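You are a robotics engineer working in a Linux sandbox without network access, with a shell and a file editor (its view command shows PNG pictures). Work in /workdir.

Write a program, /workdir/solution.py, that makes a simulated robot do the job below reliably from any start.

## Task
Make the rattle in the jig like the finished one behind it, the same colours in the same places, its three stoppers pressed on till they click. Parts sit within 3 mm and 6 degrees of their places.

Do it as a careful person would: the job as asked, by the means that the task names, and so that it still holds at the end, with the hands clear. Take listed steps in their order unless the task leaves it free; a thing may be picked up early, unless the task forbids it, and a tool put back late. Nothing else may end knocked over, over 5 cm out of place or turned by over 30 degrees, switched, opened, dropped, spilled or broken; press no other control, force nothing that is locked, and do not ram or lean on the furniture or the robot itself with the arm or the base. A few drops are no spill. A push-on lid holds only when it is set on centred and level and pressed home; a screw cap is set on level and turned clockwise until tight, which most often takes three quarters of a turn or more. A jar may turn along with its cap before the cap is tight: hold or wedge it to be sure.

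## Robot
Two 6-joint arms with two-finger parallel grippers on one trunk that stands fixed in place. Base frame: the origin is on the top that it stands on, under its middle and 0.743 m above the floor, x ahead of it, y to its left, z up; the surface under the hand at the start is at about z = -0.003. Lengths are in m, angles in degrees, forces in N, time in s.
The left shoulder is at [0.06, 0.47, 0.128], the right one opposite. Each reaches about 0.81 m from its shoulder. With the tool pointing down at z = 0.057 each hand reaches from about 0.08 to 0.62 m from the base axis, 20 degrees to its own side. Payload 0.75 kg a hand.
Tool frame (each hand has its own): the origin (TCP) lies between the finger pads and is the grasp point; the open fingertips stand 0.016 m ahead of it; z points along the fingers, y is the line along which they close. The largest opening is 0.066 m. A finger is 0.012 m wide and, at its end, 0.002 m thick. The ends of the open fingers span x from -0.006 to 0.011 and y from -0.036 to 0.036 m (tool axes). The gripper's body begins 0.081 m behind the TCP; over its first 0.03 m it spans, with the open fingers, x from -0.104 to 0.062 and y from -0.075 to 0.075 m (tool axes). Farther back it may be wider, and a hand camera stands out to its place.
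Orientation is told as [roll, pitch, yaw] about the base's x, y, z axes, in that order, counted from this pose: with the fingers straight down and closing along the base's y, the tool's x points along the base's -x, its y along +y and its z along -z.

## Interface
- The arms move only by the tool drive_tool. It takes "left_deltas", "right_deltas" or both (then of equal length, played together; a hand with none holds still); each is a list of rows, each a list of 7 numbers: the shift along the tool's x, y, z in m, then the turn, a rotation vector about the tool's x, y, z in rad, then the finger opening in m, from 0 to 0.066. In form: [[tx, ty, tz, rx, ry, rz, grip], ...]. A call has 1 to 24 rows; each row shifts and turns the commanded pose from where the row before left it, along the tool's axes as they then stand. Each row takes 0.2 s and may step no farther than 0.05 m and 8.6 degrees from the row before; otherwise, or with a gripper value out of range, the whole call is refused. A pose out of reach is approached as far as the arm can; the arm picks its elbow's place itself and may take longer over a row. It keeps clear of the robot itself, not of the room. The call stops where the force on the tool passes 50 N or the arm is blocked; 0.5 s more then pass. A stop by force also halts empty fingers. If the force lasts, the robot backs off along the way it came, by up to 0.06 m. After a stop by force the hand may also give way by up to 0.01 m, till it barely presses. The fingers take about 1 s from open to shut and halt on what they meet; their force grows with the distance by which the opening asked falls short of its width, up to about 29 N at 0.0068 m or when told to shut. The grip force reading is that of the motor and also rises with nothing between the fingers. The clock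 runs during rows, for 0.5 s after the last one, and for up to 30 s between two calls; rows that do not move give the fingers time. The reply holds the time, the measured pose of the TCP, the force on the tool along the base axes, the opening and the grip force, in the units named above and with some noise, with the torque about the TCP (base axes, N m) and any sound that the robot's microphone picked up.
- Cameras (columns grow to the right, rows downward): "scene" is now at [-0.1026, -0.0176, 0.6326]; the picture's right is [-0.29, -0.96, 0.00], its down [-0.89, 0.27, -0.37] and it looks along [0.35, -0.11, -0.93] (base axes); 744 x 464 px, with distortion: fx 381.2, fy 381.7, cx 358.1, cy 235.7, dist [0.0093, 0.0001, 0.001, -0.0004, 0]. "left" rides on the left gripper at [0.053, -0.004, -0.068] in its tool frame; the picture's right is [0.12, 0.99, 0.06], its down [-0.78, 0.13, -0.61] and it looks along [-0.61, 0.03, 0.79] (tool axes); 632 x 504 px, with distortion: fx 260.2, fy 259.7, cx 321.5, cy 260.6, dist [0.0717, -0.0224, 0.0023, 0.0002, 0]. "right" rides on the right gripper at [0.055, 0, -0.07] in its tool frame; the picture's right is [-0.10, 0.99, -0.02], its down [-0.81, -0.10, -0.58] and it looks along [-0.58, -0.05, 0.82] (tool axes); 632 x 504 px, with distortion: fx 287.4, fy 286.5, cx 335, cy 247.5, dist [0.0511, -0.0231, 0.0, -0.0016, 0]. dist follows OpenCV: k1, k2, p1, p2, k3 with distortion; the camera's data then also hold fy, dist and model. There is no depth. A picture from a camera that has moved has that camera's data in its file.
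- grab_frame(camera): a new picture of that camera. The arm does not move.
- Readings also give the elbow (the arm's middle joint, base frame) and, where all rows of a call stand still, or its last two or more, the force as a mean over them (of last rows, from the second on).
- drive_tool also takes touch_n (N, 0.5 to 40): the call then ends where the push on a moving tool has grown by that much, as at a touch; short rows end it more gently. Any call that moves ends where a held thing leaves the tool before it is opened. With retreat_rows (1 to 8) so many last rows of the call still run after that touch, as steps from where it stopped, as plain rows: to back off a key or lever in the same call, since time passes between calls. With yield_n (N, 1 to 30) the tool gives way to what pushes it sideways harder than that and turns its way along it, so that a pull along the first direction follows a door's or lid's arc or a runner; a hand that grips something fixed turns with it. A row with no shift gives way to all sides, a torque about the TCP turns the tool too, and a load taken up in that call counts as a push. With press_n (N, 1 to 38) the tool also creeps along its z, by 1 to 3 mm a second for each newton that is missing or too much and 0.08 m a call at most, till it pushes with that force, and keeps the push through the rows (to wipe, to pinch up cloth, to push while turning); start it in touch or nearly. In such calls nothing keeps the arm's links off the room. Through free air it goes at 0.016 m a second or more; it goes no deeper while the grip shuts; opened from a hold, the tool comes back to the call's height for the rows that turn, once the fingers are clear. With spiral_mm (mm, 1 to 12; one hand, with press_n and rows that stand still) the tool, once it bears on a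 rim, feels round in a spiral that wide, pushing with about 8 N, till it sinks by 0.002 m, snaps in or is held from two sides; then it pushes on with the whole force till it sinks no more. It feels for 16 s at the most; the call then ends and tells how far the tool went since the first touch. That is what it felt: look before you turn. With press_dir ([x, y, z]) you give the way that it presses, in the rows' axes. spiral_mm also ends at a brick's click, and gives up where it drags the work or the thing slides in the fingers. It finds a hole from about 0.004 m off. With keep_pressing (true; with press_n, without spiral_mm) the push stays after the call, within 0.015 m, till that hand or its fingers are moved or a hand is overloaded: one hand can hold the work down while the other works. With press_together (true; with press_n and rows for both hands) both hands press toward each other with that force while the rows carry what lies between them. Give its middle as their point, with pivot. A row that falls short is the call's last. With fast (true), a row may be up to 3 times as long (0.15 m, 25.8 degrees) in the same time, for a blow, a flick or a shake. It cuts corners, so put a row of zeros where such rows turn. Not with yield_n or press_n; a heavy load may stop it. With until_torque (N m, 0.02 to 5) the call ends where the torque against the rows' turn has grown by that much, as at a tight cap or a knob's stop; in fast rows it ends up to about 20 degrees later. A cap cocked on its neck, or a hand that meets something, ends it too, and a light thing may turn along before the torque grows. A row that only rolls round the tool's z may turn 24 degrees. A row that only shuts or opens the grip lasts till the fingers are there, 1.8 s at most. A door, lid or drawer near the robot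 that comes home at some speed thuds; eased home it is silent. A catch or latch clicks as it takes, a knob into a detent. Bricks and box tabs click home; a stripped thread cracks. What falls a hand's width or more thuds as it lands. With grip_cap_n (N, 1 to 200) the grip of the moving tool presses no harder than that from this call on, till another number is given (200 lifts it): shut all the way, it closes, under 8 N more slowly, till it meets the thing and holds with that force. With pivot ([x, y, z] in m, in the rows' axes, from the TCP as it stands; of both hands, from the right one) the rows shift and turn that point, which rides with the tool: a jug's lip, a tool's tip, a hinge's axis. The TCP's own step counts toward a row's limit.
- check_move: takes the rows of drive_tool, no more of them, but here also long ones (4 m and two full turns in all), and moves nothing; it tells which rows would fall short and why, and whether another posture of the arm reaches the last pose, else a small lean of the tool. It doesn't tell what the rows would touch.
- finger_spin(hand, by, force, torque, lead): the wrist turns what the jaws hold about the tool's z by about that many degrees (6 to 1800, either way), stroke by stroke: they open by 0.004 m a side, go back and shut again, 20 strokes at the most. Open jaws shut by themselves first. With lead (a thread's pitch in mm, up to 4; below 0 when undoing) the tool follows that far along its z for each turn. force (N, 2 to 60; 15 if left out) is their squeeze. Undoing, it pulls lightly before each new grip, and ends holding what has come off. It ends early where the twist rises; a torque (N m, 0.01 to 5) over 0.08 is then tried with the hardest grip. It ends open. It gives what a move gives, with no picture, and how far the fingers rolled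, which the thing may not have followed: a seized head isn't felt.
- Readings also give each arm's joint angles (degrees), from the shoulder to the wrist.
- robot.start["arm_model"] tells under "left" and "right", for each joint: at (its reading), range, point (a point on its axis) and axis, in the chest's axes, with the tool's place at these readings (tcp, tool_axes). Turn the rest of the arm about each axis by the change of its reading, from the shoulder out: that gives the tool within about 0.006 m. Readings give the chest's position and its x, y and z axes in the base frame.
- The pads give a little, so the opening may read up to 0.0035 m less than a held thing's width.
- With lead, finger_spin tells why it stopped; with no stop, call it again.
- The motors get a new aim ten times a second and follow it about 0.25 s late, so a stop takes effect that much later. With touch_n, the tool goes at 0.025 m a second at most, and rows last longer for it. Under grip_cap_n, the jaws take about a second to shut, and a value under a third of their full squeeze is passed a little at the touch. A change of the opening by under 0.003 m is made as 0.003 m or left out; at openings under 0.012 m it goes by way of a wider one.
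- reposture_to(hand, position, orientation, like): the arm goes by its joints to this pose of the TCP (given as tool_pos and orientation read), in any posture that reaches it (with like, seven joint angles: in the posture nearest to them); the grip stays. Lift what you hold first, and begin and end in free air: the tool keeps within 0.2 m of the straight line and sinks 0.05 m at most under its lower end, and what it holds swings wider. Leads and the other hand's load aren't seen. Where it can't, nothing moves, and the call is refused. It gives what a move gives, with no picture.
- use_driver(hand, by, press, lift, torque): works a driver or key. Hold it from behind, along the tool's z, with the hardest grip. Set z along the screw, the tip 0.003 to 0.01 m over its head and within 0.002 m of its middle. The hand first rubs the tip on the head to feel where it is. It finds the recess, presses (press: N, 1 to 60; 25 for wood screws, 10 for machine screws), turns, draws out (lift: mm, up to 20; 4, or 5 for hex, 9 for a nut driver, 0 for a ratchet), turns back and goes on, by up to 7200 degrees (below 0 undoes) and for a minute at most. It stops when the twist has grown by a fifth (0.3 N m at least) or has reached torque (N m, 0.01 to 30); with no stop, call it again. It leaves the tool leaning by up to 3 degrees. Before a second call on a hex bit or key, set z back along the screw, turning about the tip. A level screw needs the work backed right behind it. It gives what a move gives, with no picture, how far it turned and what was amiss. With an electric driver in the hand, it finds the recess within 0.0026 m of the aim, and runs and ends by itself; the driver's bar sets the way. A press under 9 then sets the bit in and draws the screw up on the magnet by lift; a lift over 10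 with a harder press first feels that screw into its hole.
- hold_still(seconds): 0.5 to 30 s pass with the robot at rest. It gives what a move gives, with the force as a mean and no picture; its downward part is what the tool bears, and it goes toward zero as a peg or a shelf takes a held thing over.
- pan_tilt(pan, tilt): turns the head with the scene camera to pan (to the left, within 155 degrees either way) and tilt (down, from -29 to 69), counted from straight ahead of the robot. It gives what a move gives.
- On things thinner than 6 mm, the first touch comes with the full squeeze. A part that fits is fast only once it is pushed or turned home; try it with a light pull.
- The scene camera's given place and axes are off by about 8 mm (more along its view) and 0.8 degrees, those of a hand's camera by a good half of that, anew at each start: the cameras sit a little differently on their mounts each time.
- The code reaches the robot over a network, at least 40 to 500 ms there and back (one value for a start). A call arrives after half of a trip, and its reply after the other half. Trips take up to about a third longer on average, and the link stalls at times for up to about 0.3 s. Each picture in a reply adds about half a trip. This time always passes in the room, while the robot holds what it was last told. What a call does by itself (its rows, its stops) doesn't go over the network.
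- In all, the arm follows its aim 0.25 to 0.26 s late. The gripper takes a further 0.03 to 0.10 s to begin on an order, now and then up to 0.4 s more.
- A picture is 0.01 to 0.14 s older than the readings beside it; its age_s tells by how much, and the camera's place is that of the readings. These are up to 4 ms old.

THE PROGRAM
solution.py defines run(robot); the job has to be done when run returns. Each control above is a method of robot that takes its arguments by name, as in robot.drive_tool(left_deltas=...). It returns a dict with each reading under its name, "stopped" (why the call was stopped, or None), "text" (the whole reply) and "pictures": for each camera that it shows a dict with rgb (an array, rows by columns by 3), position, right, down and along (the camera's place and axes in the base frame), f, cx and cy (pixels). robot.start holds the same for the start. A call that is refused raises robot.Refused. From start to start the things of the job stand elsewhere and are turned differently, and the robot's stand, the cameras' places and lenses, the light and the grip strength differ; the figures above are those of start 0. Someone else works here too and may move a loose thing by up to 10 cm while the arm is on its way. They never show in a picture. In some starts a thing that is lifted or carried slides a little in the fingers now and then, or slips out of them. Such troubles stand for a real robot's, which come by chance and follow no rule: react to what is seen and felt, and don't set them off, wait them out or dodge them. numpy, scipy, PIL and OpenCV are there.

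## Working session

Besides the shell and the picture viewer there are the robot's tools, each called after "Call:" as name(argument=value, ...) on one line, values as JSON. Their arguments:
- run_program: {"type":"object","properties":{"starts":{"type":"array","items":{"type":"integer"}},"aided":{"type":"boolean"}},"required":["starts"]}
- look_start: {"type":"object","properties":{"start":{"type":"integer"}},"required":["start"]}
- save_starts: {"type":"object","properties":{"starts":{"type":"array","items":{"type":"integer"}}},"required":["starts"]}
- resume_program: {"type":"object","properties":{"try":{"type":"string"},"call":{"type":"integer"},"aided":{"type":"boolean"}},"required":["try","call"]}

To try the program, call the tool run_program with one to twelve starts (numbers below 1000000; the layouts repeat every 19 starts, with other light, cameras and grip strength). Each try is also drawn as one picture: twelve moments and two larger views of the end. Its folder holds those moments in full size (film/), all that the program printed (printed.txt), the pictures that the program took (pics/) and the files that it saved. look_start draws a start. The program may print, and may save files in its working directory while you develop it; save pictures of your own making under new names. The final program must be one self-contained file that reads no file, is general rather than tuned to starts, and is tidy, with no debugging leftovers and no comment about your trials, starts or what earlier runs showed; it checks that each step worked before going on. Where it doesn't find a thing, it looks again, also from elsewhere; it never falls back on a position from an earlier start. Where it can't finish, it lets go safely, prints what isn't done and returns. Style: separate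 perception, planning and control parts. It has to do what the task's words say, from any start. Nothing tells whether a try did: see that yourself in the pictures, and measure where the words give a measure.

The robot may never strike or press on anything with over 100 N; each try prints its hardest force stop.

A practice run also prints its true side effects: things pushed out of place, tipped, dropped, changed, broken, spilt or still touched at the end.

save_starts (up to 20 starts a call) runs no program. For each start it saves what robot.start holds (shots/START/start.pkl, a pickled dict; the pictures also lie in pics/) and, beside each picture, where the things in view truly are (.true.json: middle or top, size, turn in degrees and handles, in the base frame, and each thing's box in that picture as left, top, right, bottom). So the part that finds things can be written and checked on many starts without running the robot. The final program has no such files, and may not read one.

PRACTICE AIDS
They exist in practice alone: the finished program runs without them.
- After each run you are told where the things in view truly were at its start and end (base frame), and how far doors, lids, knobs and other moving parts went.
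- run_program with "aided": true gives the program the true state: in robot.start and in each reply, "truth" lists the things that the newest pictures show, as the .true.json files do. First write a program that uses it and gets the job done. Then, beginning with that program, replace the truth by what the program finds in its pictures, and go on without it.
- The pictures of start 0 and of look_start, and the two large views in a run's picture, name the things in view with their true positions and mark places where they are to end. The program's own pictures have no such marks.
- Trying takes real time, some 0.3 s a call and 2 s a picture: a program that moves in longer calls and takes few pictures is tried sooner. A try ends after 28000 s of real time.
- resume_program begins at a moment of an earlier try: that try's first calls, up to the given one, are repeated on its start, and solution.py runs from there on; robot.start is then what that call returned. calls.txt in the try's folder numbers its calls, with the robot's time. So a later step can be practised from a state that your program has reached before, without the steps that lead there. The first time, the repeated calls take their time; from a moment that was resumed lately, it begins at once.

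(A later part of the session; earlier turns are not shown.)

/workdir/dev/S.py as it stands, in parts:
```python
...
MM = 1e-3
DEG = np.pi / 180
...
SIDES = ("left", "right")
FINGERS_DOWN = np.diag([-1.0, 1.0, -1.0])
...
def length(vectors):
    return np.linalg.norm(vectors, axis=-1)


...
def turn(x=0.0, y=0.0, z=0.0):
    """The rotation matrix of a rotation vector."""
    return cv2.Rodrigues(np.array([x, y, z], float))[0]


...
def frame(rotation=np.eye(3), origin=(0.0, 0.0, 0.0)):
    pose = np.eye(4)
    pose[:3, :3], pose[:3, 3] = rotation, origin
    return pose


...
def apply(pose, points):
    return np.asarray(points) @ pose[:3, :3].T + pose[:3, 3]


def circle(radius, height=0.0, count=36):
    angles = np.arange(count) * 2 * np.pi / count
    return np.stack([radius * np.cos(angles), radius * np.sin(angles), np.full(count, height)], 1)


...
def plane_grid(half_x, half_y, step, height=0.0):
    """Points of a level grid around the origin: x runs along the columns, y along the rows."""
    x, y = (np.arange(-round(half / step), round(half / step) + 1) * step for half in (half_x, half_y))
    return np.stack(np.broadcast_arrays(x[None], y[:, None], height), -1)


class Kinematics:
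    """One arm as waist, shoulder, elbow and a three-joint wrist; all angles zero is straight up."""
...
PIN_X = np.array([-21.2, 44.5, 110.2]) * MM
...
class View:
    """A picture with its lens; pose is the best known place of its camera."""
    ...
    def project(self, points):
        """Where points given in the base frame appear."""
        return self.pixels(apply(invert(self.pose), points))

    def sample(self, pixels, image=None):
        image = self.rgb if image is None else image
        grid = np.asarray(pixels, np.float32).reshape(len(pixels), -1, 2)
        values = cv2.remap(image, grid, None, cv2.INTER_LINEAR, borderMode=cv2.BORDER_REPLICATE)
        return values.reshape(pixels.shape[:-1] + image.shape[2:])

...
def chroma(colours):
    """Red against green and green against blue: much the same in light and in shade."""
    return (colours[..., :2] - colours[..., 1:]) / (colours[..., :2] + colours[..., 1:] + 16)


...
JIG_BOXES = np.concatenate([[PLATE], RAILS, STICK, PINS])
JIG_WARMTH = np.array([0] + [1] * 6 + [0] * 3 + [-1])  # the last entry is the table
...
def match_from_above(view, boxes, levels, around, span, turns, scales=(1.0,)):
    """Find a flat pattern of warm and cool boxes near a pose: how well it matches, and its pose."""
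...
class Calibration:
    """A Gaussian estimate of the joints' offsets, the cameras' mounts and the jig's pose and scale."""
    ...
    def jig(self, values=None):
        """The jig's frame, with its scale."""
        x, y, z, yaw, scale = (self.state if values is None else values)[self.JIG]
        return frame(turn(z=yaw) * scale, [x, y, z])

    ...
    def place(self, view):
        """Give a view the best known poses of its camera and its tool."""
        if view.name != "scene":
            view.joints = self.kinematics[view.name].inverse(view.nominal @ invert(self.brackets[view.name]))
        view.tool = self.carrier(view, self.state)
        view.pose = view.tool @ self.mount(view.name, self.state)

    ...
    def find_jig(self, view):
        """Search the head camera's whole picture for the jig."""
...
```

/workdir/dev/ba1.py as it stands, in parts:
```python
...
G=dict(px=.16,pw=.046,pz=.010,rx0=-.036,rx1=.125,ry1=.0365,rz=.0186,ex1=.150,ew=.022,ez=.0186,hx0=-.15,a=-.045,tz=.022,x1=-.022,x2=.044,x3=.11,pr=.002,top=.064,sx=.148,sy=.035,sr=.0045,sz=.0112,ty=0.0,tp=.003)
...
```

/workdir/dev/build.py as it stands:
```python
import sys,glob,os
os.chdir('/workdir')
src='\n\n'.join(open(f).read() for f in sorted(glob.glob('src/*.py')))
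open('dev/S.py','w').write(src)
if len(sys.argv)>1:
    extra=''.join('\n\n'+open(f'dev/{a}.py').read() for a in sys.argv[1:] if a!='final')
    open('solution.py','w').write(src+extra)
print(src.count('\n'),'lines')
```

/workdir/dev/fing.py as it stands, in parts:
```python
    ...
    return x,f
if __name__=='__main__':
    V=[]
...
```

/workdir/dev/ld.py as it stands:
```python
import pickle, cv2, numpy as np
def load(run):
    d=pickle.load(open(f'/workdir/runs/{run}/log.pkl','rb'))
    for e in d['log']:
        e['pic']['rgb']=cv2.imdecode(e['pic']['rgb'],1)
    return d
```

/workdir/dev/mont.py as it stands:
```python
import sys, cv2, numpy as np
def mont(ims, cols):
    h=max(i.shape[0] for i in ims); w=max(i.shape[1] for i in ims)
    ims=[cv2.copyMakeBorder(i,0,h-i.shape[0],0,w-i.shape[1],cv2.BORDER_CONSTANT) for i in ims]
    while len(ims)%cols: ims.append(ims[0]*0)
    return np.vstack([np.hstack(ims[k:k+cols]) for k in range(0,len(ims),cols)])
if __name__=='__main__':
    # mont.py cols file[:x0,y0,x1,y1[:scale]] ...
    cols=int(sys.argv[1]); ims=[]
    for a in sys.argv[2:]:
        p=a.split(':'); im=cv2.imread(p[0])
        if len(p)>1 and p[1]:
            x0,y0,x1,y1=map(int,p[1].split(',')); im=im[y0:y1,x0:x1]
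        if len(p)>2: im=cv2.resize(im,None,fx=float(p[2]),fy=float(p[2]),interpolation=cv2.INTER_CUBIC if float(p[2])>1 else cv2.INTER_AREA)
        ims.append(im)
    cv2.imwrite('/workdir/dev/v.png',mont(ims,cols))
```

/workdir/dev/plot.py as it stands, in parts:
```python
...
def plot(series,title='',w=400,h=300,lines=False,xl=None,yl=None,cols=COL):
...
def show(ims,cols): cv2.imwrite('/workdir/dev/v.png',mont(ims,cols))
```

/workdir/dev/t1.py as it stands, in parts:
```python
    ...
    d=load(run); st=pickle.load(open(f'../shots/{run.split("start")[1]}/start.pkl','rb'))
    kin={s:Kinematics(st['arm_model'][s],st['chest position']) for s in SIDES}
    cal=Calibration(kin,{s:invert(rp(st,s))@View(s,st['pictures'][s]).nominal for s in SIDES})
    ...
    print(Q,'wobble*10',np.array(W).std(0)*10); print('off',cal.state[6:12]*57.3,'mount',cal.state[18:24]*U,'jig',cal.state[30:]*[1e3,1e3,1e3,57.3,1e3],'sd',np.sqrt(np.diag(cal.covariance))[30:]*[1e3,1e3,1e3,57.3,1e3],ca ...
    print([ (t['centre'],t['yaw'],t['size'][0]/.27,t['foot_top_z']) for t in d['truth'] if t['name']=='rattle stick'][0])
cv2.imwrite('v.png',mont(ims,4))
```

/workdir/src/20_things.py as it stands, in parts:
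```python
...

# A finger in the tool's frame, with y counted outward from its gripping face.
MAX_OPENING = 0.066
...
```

View /workdir/dev/v.png

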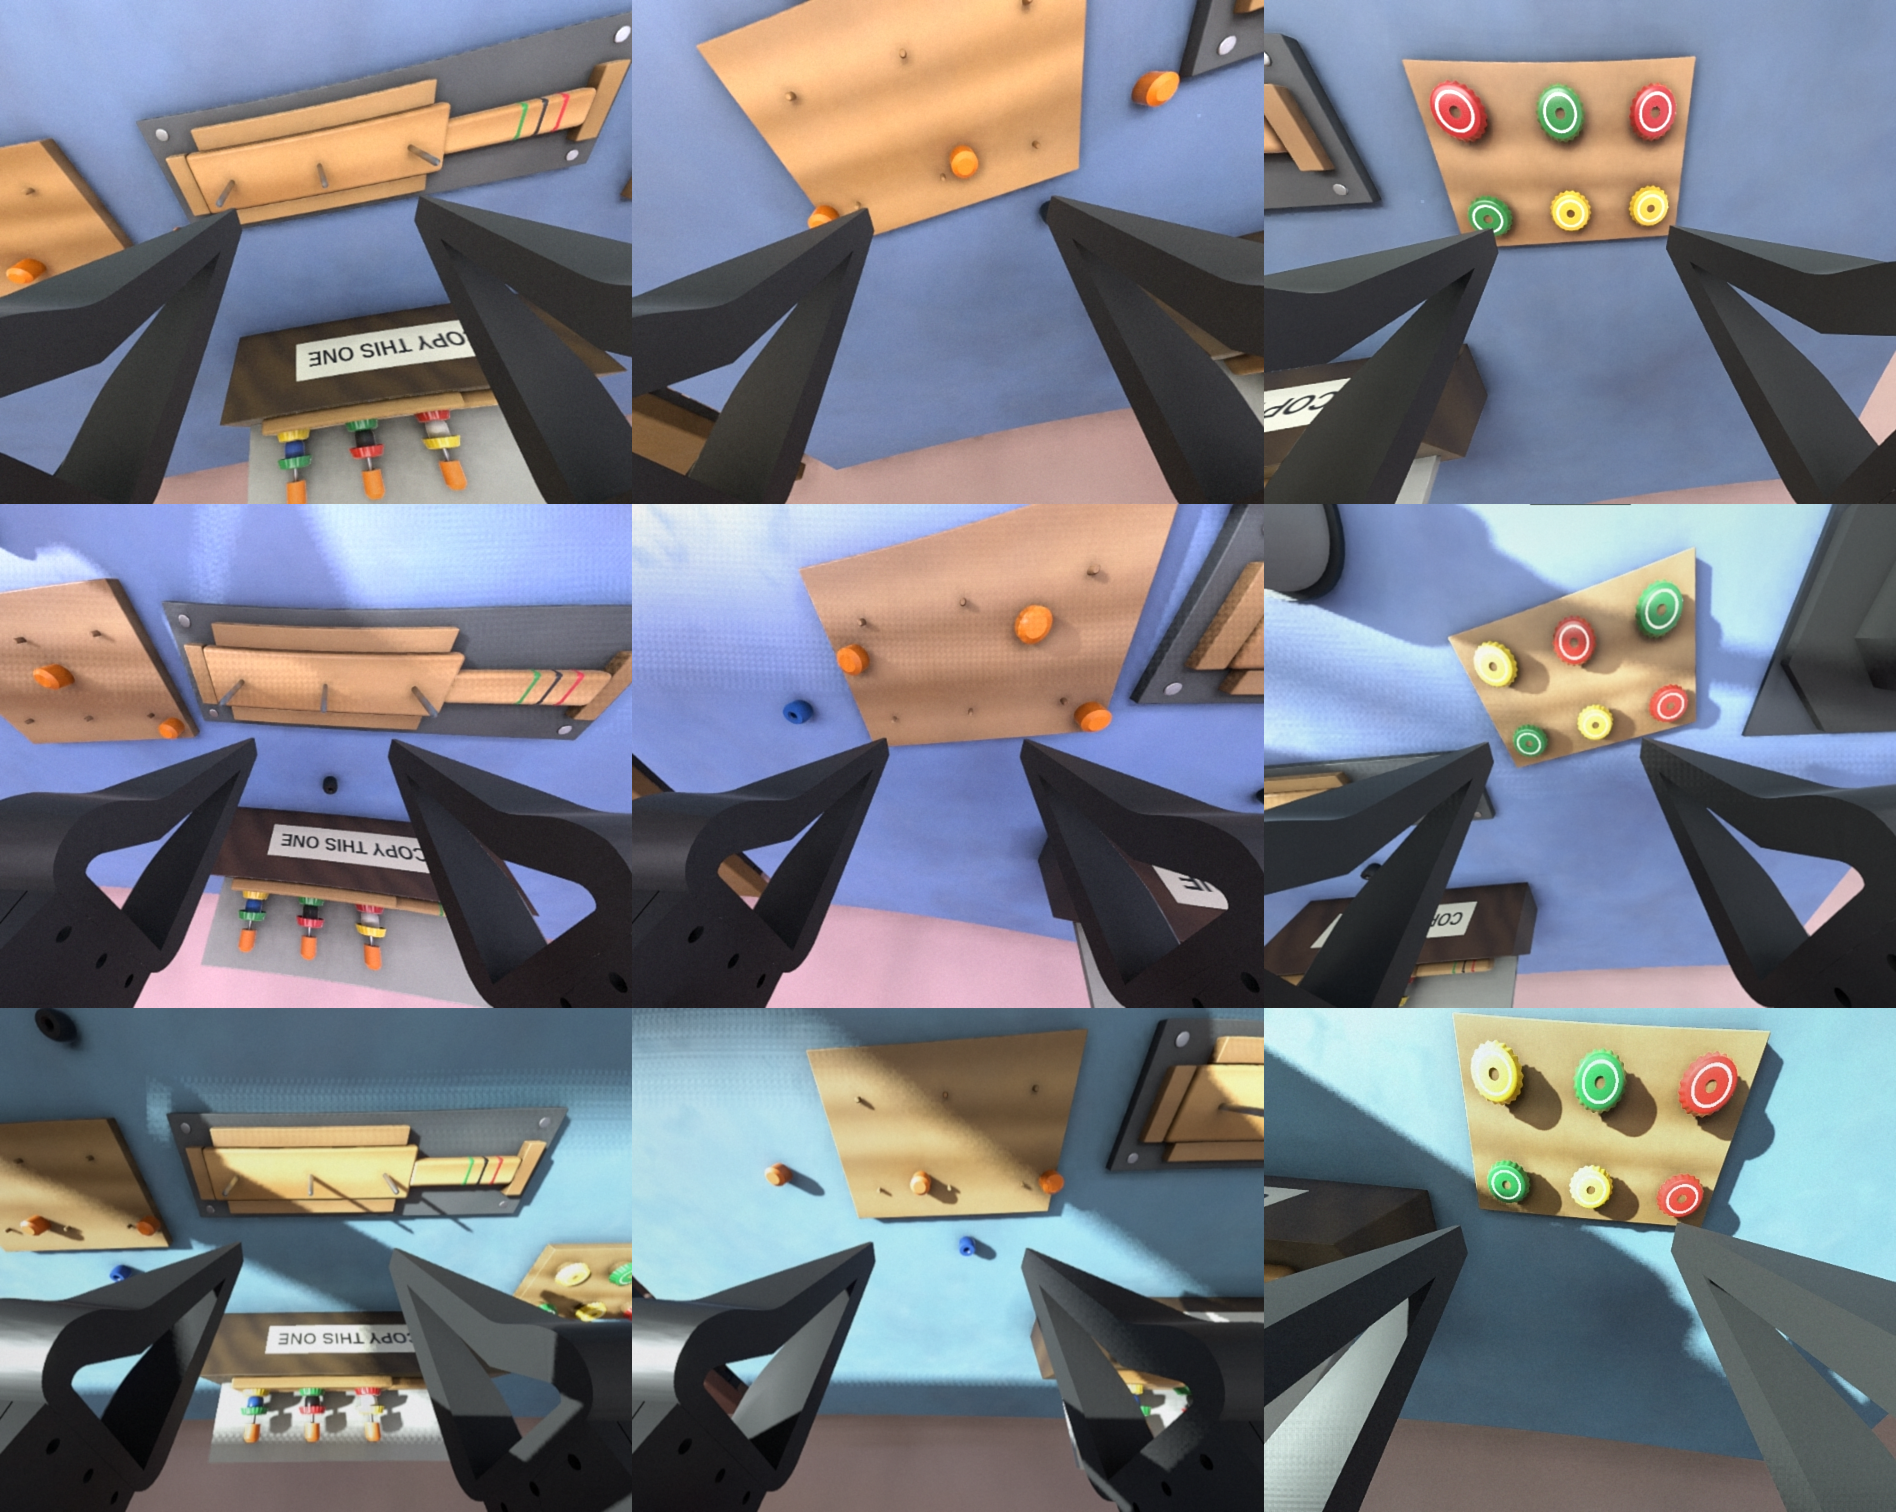

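```bash
cd /workdir/dev; P=../runs/004_start1/pics; python3 mont.py 3 $P/008_right.png $P/013_right.png $P/017_right.png $P/021_right.png $P/025_right.png $P/036_left.png
```

```text
(no output)
```

View /workdir/dev/v.png

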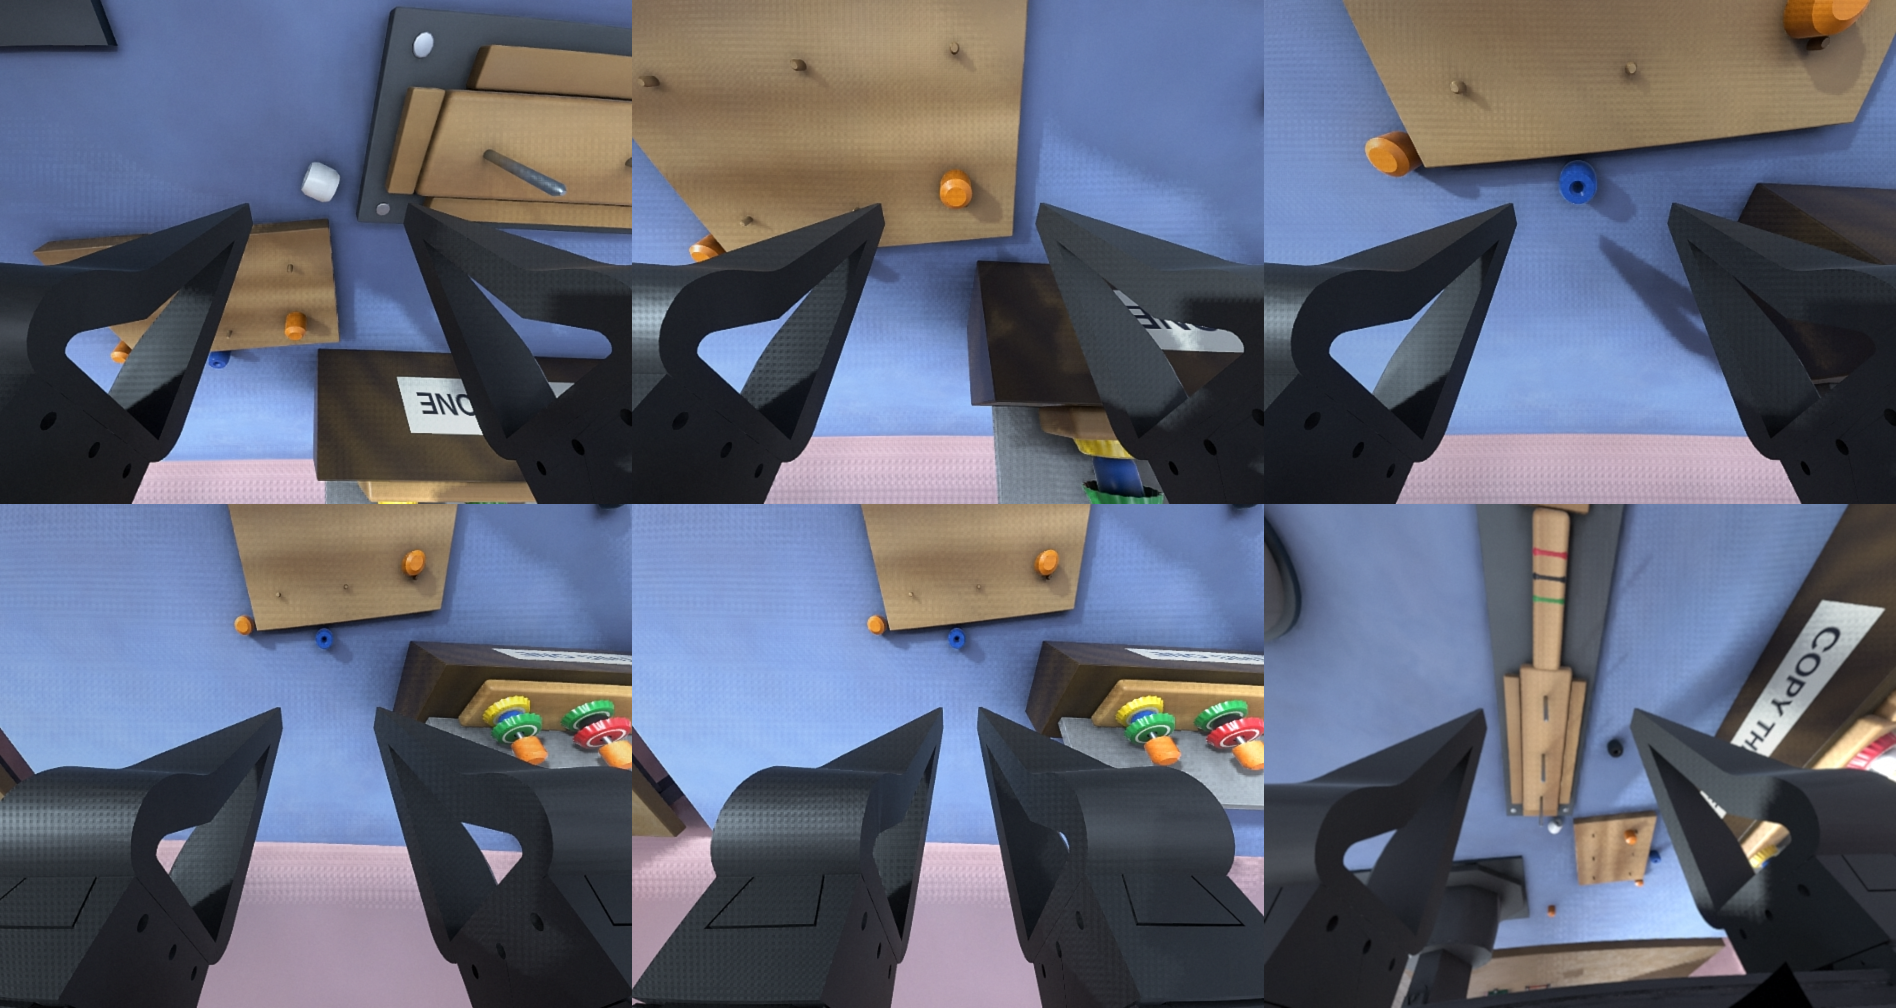

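```bash
cd /workdir/dev; cat > t3.py <<'E'
from S import *
import pickle,json,glob
np.set_printoptions(linewidth=200,suppress=True,precision=3)
def things(n):
    T={}
    for k in (n,n+19):
      for f in glob.glob(f'../shots/{k}/pics/*.true.json'):
        for t in json.load(open(f))['things']: T.setdefault(t['name'],[]); T[t['name']]+= [t] if all(length(np.subtract(t['centre'],u['centre'])[:2])>.008 for u in T[t['name']]) else []
    return T
if __name__=='__main__':
  for n in range(19):
    T=things(n); st=pickle.load(open(f'../shots/{n}/start.pkl','rb'))
    kin={s:Kinematics(st['arm_model'][s],st['chest position']) for s in SIDES}
    if n==0: print(kin['left'].links,np.degrees(kin['left'].limits).T)
    m=T['finished rattle'][0]; y=m['yaw']*DEG; J=frame(turn(z=y),m['centre'])@frame(origin=[0.006,-.23,0])
    if 'rattle stick' in T: J[:3,3]=T['rattle stick'][0]['centre']
    pins=apply(J,[[x,0,0] for x in PIN_X]); caps=np.array([t['centre'] for k in T if k.endswith('bottle top') for t in T[k]]); be=np.array([t['centre'] for k in T if k.endswith('bead') or k=='stopper' for t in T[k]])
    d=lambda s,p:length((p-kin[s].shoulder)[:,:2])
    print(n,J[:2,3],m['yaw'],'L pins',d('left',pins)[[0,2]],'caps',np.sort(d('left',caps))[[0,-1]],'R pins',d('right',pins)[[0,2]],'caps',np.sort(d('right',caps))[[0,-1]],'beads',np.sort(d('right' if n!=10 else 'left',be))[[0,-1]])
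E
python3 t3.py
```

```text
[0.306 0.3   0.2  ] [[-175.     -92.769   -9.228 -175.    -105.    -175.   ]
 [ 175.      81.231  166.772  175.     126.     175.   ]]
0 [ 0.232 -0.073] -86.0 L pins [0.549 0.677] caps [0.205 0.335] R pins [0.452 0.339] caps [0.608 0.749] beads [0.162 0.479]
1 [ 0.209 -0.104] -94.0 L pins [0.573 0.699] caps [0.231 0.369] R pins [0.415 0.292] caps [0.617 0.743] beads [0.174 0.391]
2 [ 0.325 -0.102] -93.0 L pins [0.612 0.73 ] caps [0.34 0.47] R pins [0.471 0.366] caps [0.636 0.771] beads [0.183 0.377]
3 [ 0.273 -0.077] -84.0 L pins [0.567 0.694] caps [0.265 0.396] R pins [0.464 0.361] caps [0.653 0.789] beads [0.199 0.384]
4 [ 0.253 -0.004] -89.0 L pins [0.492 0.616] caps [0.318 0.428] R pins [0.524 0.406] caps [0.767 0.902] beads [0.164 0.372]
5 [ 0.388 -0.109] -89.0 L pins [0.647 0.764] caps [0.349 0.419] R pins [0.503 0.415] caps [0.622 0.761] beads [0.237 0.464]
6 [0.18  0.005] -131.0 L pins [0.468 0.55 ] caps [0.466 0.536] R pins [0.509 0.395] caps [0.656 0.783] beads [0.186 0.379]
7 [ 0.276 -0.013] -85.0 L pins [0.509 0.634] caps [0.143 0.281] R pins [0.524 0.414] caps [0.695 0.84 ] beads [0.267 0.502]
8 [ 0.336 -0.09 ] -90.0 L pins [0.605 0.725] caps [0.418 0.493] R pins [0.487 0.386] caps [0.748 0.872] beads [0.229 0.536]
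9 [ 0.309 -0.059] -89.0 L pins [0.565 0.687] caps [0.301 0.404] R pins [0.499 0.392] caps [0.649 0.769] beads [0.22  0.455]
10 [0.342 0.027] 91.0 L pins [0.544 0.435] caps [0.696 0.825] R pins [0.553 0.669] caps [0.221 0.327] beads [0.291 0.384]
11 [ 0.249 -0.072] -85.0 L pins [0.553 0.681] caps [0.281 0.417] R pins [0.459 0.35 ] caps [0.69  0.833] beads [0.256 0.522]
12 [ 0.301 -0.081] -83.0 L pins [0.581 0.708] caps [0.227 0.353] R pins [0.474 0.378] caps [0.616 0.743] beads [0.289 0.455]
13 [0.261 0.022] -86.0 L pins [0.471 0.596] caps [0.249 0.381] R pins [0.55  0.435] caps [0.768 0.914] beads [0.206 0.383]
14 [ 0.286 -0.074] -86.0 L pins [0.569 0.694] caps [0.269 0.404] R pins [0.474 0.369] caps [0.69  0.831] beads [0.236 0.363]
15 [ 0.281 -0.035] -93.0 L pins [0.532 0.651] caps [0.305 0.398] R pins [0.507 0.39 ] caps [0.681 0.804] beads [0.196 0.406]
16 [ 0.285 -0.022] -88.0 L pins [0.521 0.644] caps [0.349 0.486] R pins [0.52  0.408] caps [0.689 0.838] beads [0.143 0.528]
17 [ 0.29  -0.092] -85.0 L pins [0.587 0.713] caps [0.268 0.416] R pins [0.46 0.36] caps [0.64  0.782] beads [0.34  0.444]
18 [ 0.255 -0.051] -95.0 L pins [0.537 0.658] caps [0.389 0.477] R pins [0.482 0.36 ] caps [0.695 0.814] beads [0.199 0.424]
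```

```bash
cd /workdir; python3 - <<'E'
import re
p='src/20_things.py'; s=open(p).read()
a=s.index('PIN_X ='); b=s.index('# A finger in')
s=s[:a]+'''PIN_X = np.array([-21.0, 44.0, 109.0]) * MM
PIN_RADIUS = 2.0 * MM
PIN_TOP = 63.2 * MM
PADDLE_TOP = 22.0 * MM
PLATE = np.array([[-158, -44.6, 0], [158, 44.6, 10.1]]) * MM
RAILS = np.array([[[-35.4, -35.7, 10.1], [123.5, -22.7, 18.9]], [[-35.4, 22.7, 10.1], [123.5, 35.7, 18.9]],
                  [[135, -21.8, 10.1], [147.4, 21.8, 18.9]], [[-148.2, -21.8, 10.1], [-135, 21.8, 18.9]]]) * MM
STICK = np.array([[[-44.5, -22.7, 10.1], [135, 22.7, 22]], [[-135, -13, 10.1], [-44.5, 13, 22]]]) * MM
PINS = np.array([[[x - PIN_RADIUS, -PIN_RADIUS, PADDLE_TOP], [x + PIN_RADIUS, PIN_RADIUS, PIN_TOP]]
                 for x in PIN_X])
SCREWS = np.array([[x, y, 11.0] for x in (-145.6, 145.6) for y in (-35.0, 35.0)]) * MM
SCREW_RADIUS = 3.7 * MM
BOARD = np.array([[-90, -60, 0], [90, 60, 12]]) * MM
BOARD_PEGS = np.array([[x, y, 12] for x in (-60, 0, 60) for y in (-30, 30)]) * MM

'''+s[b:]
open(p,'w').write(s)
E
python3 dev/build.py; cd dev; python3 t1.py 007_start3 007_start19 007_start4 007_start14 | cut -c1-220
```

```text
541 lines
007_start3 True [ 294.1  -81.4   -3.9  -84.  1007.9] 0.6022968292236328
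fingers True [-0.5 -0.2 -0.3 -0.5 -0.3  0.8]
[80, 87, 90, 88, 89, 90, 90, 83, 86, 82, 86, 85, 82, 92, 92, 90, 93, 94, 86, 97, 78] wobble*10 [0.5 0.7 0.5 2.  2.1 2.2]
off [-1.1 -0.4 -0.4  4.7 -0.5  2.8] mount [-0.3 -0.  -0.2 -0.8 -0.   0.7] jig [275.8 -73.   -0.2 -84.2 973.5] sd [4.4 2.6 1.  0.6 1.8] [-0.1  0.2 -0.5] 2.9521484375
([0.273, -0.077, 0.033], -84.0, 0.9740740740740741, [0.007, 0.06])
007_start19 True [ 239.6  -75.4   -3.7  -85.8 1021.4] 0.4302191734313965
fingers True [ -0.    0.1  -0.3  -1.6   2.6 -10.2]
[88, 91, 90, 89, 87, 89, 93, 94, 90, 82, 83, 87, 94, 90, 94, 87, 91, 93, 82, 95, 90] wobble*10 [0.9 0.9 0.5 4.9 4.2 2.3]
off [ 2.2  0.6  0.3 -6.7 -1.5  1.8] mount [ -0.2  -0.1  -0.2  -1.2   2.3 -10.8] jig [ 236.   -79.4   -4.3  -86.1 1008.2] sd [4.5 2.2 0.9 0.7 1.8] [ 0.6 -0.3  2.1] 2.7870590686798096
([0.232, -0.073, 0.034], -86.0, 1.0074074074074073, [0.007, 0.061])
007_start4 True [271.1  -8.3  -4.7 -89.3 954.1] 0.427703857421875
fingers True [ 0.3 -1.1 -0.2 -3.5  3.1 -6.6]
[83, 81, 74, 85, 75, 90, 84, 86, 79, 80, 77, 79, 77, 85, 76, 84, 78, 82, 74, 95, 74] wobble*10 [0.7 0.6 0.4 3.3 1.7 3. ]
off [ 0.8  0.1 -0.4 -3.4 -2.7  4.2] mount [-0.2 -0.2 -0.1 -5.1  2.4 -7.2] jig [266.8  -7.1  -6.8 -89.2 946.8] sd [5.4 2.5 1.2 0.7 1.8] [-0.2  0.1 -4.8] 2.930572509765625
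([0.253, -0.004, 0.025], -89.0, 0.9481481481481481, [0.0, 0.051])
007_start14 True [ 292.1  -84.3   -3.7  -84.6 1020. ] 0.4621729850769043
fingers True [ 0.4  0.   0.1  1.5  0.  -1.7]
[87, 80, 88, 79, 93, 92, 92, 96, 92, 76, 86, 92, 89, 86, 90, 96, 79, 84, 69, 97, 94] wobble*10 [0.5 0.8 0.4 2.6 2.4 1.8]
off [ 1.5  0.2 -0.  -1.7 -1.2  3.3] mount [ 0.3 -0.1  0.1  1.8 -0.1 -1.8] jig [ 284.3  -72.9   -1.6  -85.4 1022.6] sd [4.3 2.6 1.  0.6 1.7] [ 0.1 -0.4 -0.1] 2.913203001022339
([0.286, -0.074, 0.036], -86.0, 1.0222222222222221, [0.008, 0.063])
```

```bash
cd /workdir/dev; cat > t2.py <<'E'
from ld import *
from mont import mont
ims=[]
for run in ['007_start3','007_start19','007_start4','007_start14']:
    d=load(run)
    ims.append(d['log'][0]['pic']['rgb'][...,::-1])
ims+= [cv2.imread(f'../shots/{k}/pics/000_scene.png') for k in (6,10)]
cv2.imwrite('v.png',mont(ims,2))
E
python3 t2.py
```

```text
(no output)
```

View /workdir/dev/v.png

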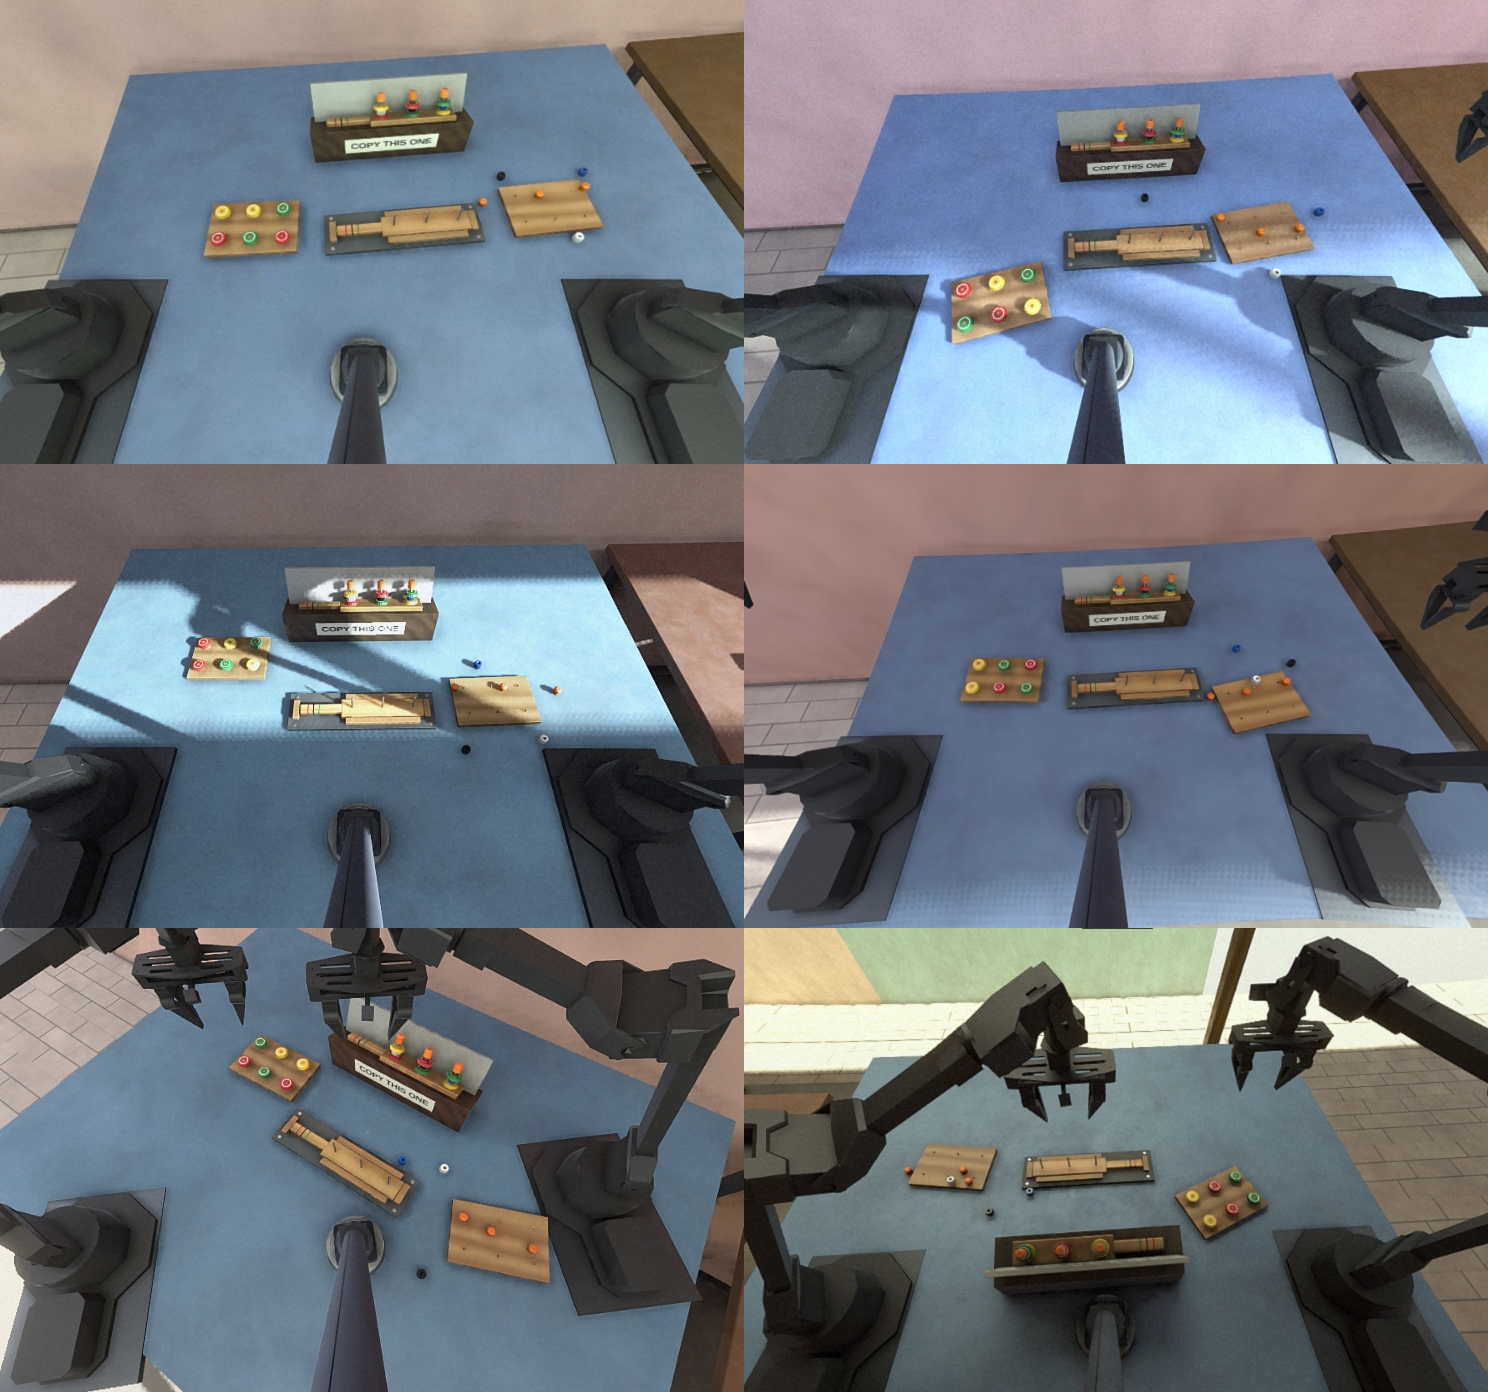

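```bash
cd /workdir/dev; cat > t4.py <<'E'
from S import *
import pickle,json,plot
def rp(rep,s): return frame(Rotation.from_euler('xyz',rep[s+'_orientation'],degrees=True).as_matrix()@FINGERS_DOWN,rep[s+'_tool_pos'])
D={}; G=[]
for n in range(38):
    st=pickle.load(open(f'../shots/{n}/start.pkl','rb')); T=json.load(open(f'../shots/{n}/pics/000_scene.true.json'))['things']
    kin={s:Kinematics(st['arm_model'][s],st['chest position']) for s in SIDES}
    cal=Calibration(kin,{}); v=View('scene',st['pictures']['scene']); cal.place(v)
    if not cal.find_jig(v): print(n,'no jig'); continue
    pts=np.array([[x,y,.010] for x in np.arange(-.125,-.05,.005) for y in (-.035,-.03,.03,.035)])
    g=np.median(v.sample(v.project(apply(cal.jig(),pts))),0); G.append(g); rgb=v.rgb*g.mean()/g
    w=np.median(v.sample(v.project(apply(cal.jig(),plane_grid(.06,.012,.004,.022)+[.044,0,0])),rgb).reshape(-1,3),0); D.setdefault('wood',[]).append(w)
    w=np.median(v.sample(v.project(apply(cal.jig(),plane_grid(.1,.012,.004,0)+[0,.09,0])),rgb).reshape(-1,3),0); D.setdefault('table',[]).append(w)
    for t in T:
        if t['size'][0]>.04: continue
        x0,y0,x1,y1=t['box']; c=np.array([x0+x1,y0+y1])/2; r=(x1-x0)/2
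        D.setdefault(t['name'].split()[0],[]).append(np.median(v.sample(c+circle(r*.45)[:,:2],rgb),0))
keys=['blue','red','green','stopper','white','yellow','black','table','wood']
cols=[(255,0,0),(0,0,255),(0,160,0),(0,130,255),(200,0,200),(0,210,210),(0,0,0),(200,170,120),(60,100,130)]
plot.show([plot.plot([tuple(chroma(np.array(D[k])).T) for k in keys],w=900,h=800,cols=cols),plot.plot([tuple(chroma(np.array(G)).T)],'plate')],2)
E
python3 t4.py
```

```text
11 no jigTraceback (most recent call last):
  File "/workdir/dev/t4.py", line 16, in <module>
    x0,y0,x1,y1=t['box']; c=np.array([x0+x1,y0+y1])/2; r=(x1-x0)/2
                ~^^^^^^^
KeyError: 'box'
```

View /workdir/dev/v.png

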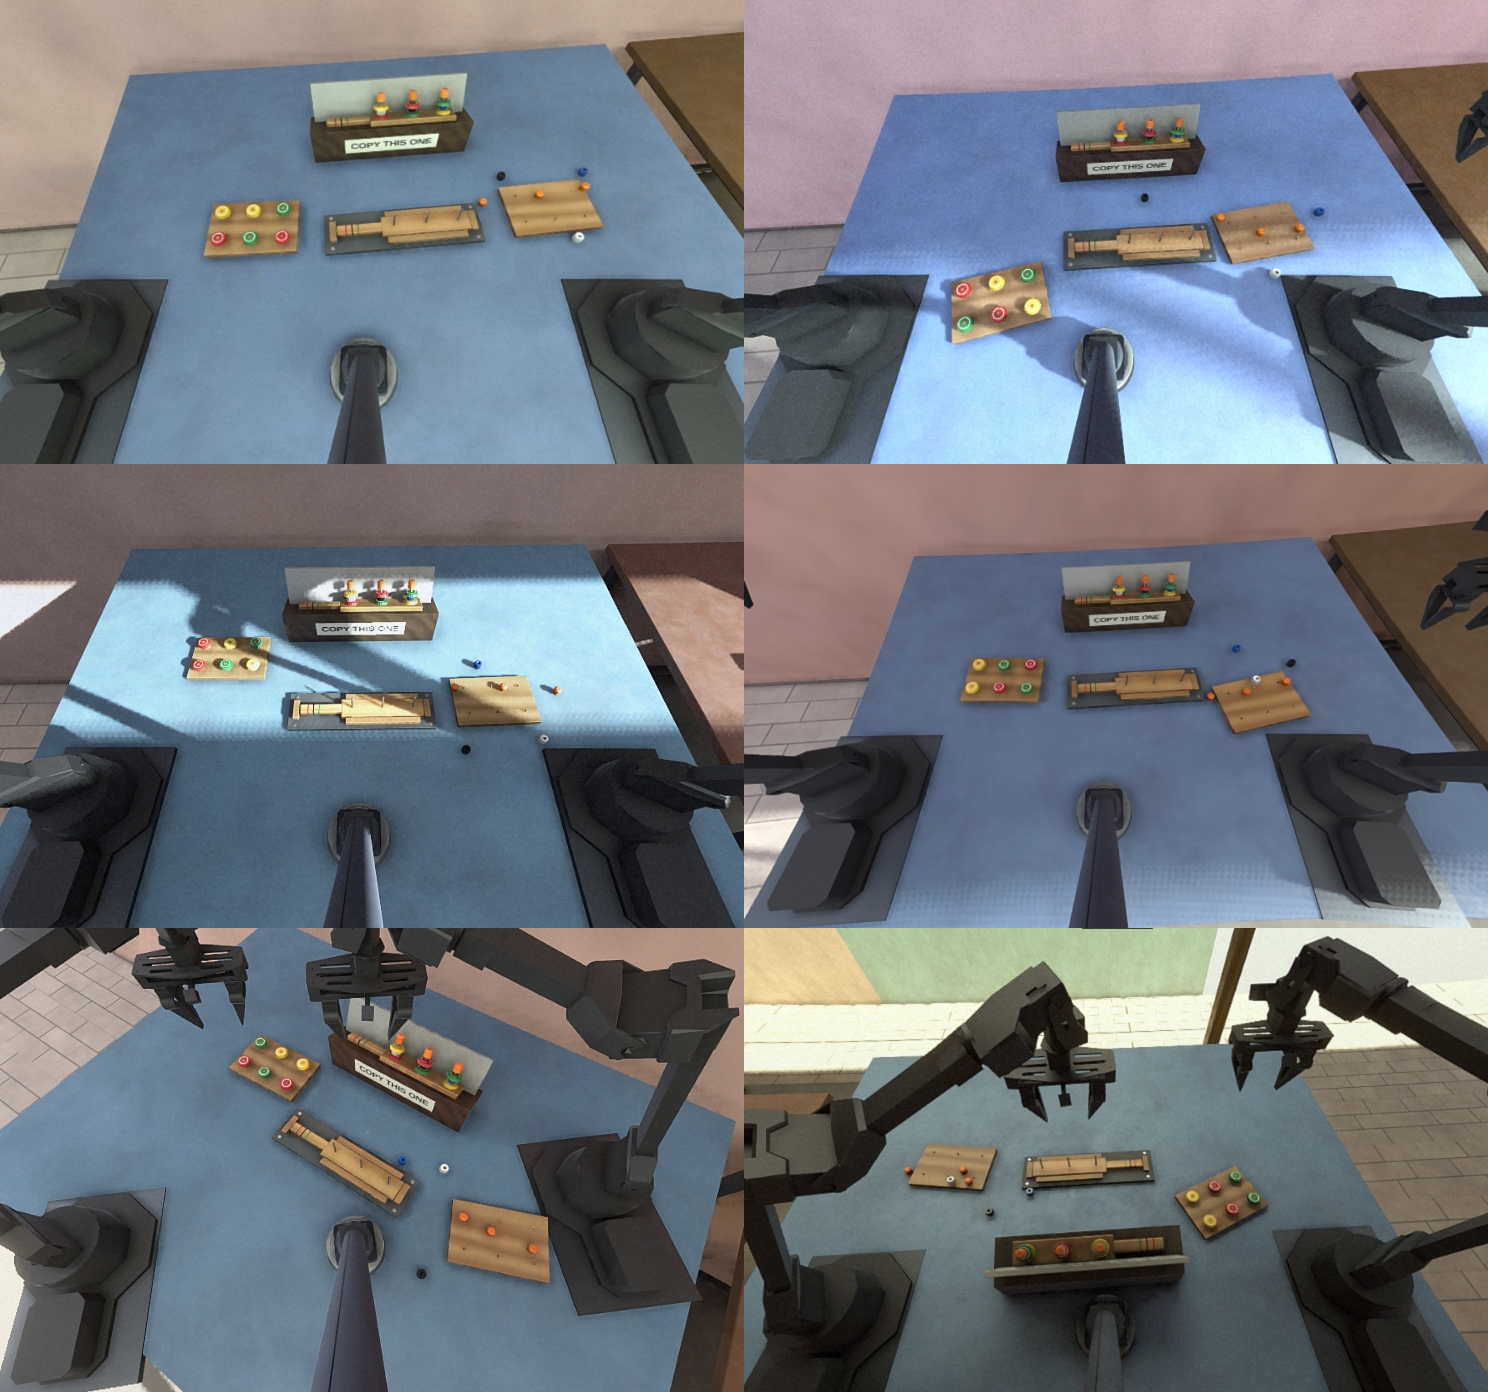

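```bash
cd /workdir/dev; sed -i "s/if t\['size'\]\[0\]>.04: continue/if t['size'][0]>.04 or 'box' not in t: continue/; s/,plot.plot(\[tuple(chroma(np.array(G)).T)\],'plate')\],2)/,cv2.imread('..\/shots\/11\/pics\/000_scene.png')],2); print(chroma(np.array(G)).mean(0),chroma(np.array(G)).std(0))/" t4.py; python3 t4.py
```

```text
11 no jig
36 no jig
[-0.01039799 -0.00476968] [0.02374244 0.02668183]
```

View /workdir/dev/v.png

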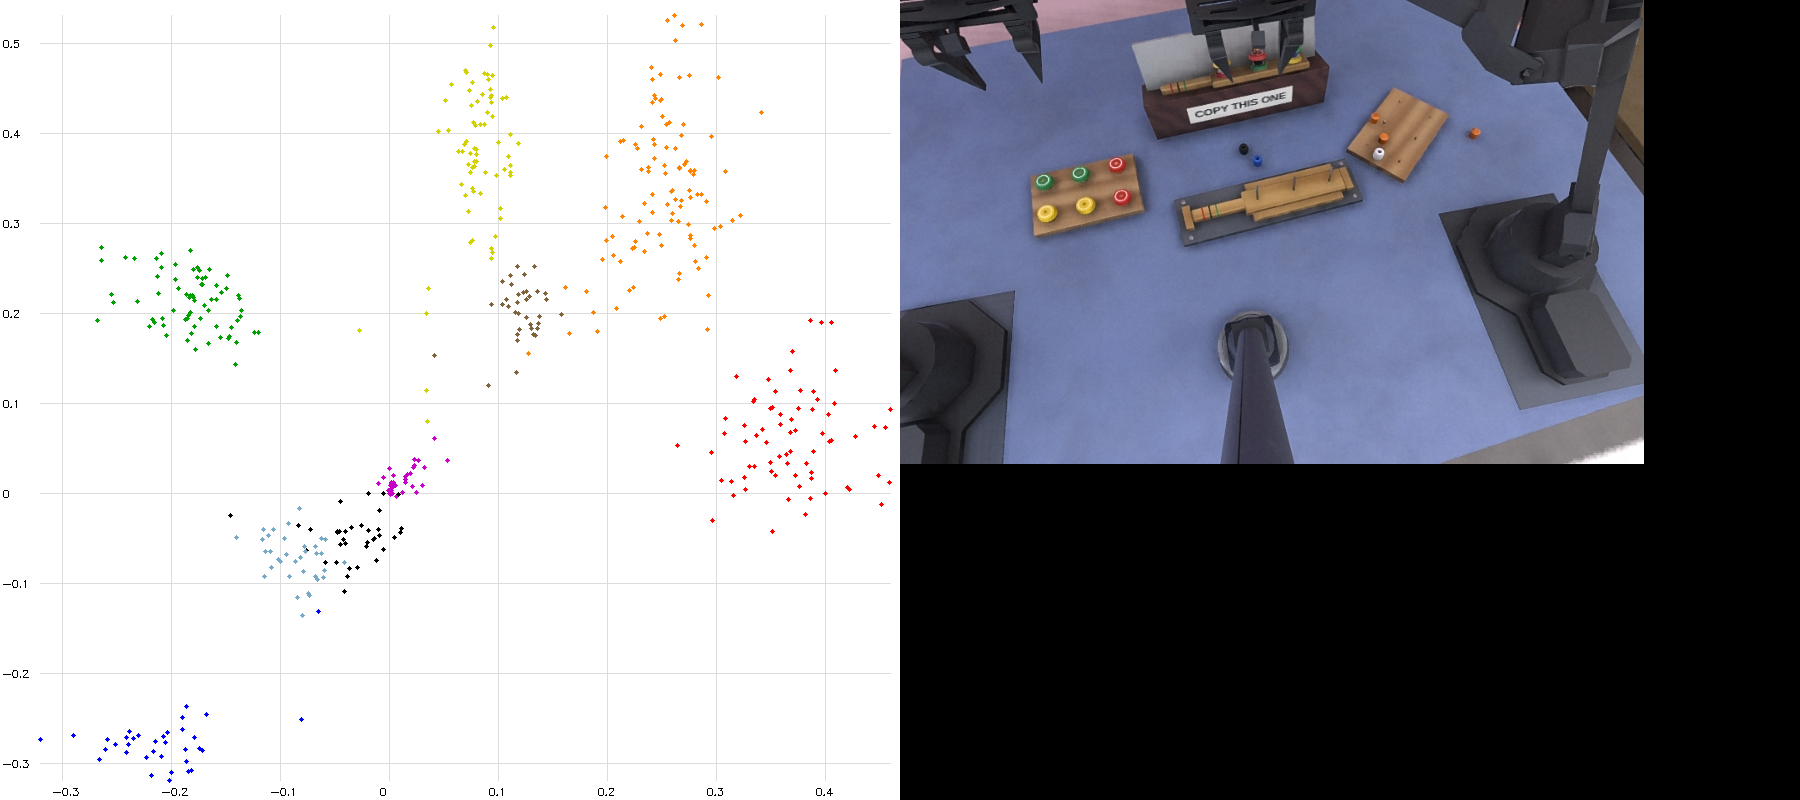

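```bash
cd /workdir/dev; cat > t5.py <<'E'
from S import *
import pickle,json,S
fo=S.fit_outline; last=[]
def spy(*a):
    f=fo(*a); last.append(f); return f
S.fit_outline=spy
for n in range(38):
    st=pickle.load(open(f'../shots/{n}/start.pkl','rb'))
    cal=Calibration({},{}); v=View('scene',st['pictures']['scene']); cal.place(v); last.clear()
    sc,pose=match_from_above(v, JIG_BOXES[:7], JIG_WARMTH, frame(origin=[0.25, 0.0, cal.table]),0.4, np.arange(0, 360, 4) * DEG)
    r=cal.find_jig(v); print(n,r,round(sc,2),[round(f.quality,2) for f in last],end=' | ')
E
python3 t5.py
```

```text
0 True 0.96 [0.78] | 1 True 0.96 [0.84] | 2 True 0.97 [0.87] | 3 True 0.96 [0.85] | 4 True 0.93 [0.87] | 5 True 0.96 [0.86] | 6 True 0.97 [0.76] | 7 True 0.91 [0.82] | 8 True 0.96 [0.82] | 9 True 0.93 [0.9] | 10 True 0.96 [0.8] | 11 False 0.93 [0.53] | 12 True 0.96 [0.92] | 13 True 0.93 [0.9] | 14 True 0.94 [0.77] | 15 True 0.96 [0.88] | 16 True 0.89 [0.74] | 17 True 0.91 [0.66] | 18 True 0.9 [0.82] | 19 True 0.96 [0.87] | 20 True 0.96 [0.8] | 21 True 0.96 [0.86] | 22 True 0.95 [0.76] | 23 True 0.96 [0.84] | 24 True 0.97 [0.83] | 25 True 0.97 [0.73] | 26 True 0.91 [0.73] | 27 True 0.94 [0.82] | 28 True 0.95 [0.81] | 29 True 0.96 [0.77] | 30 True 0.95 [0.8] | 31 True 0.95 [0.83] | 32 True 0.92 [0.74] | 33 True 0.94 [0.78] | 34 True 0.91 [0.83] | 35 True 0.88 [0.79] | 36 False 0.88 [0.39] | 37 True 0.93 [0.84] | 
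```

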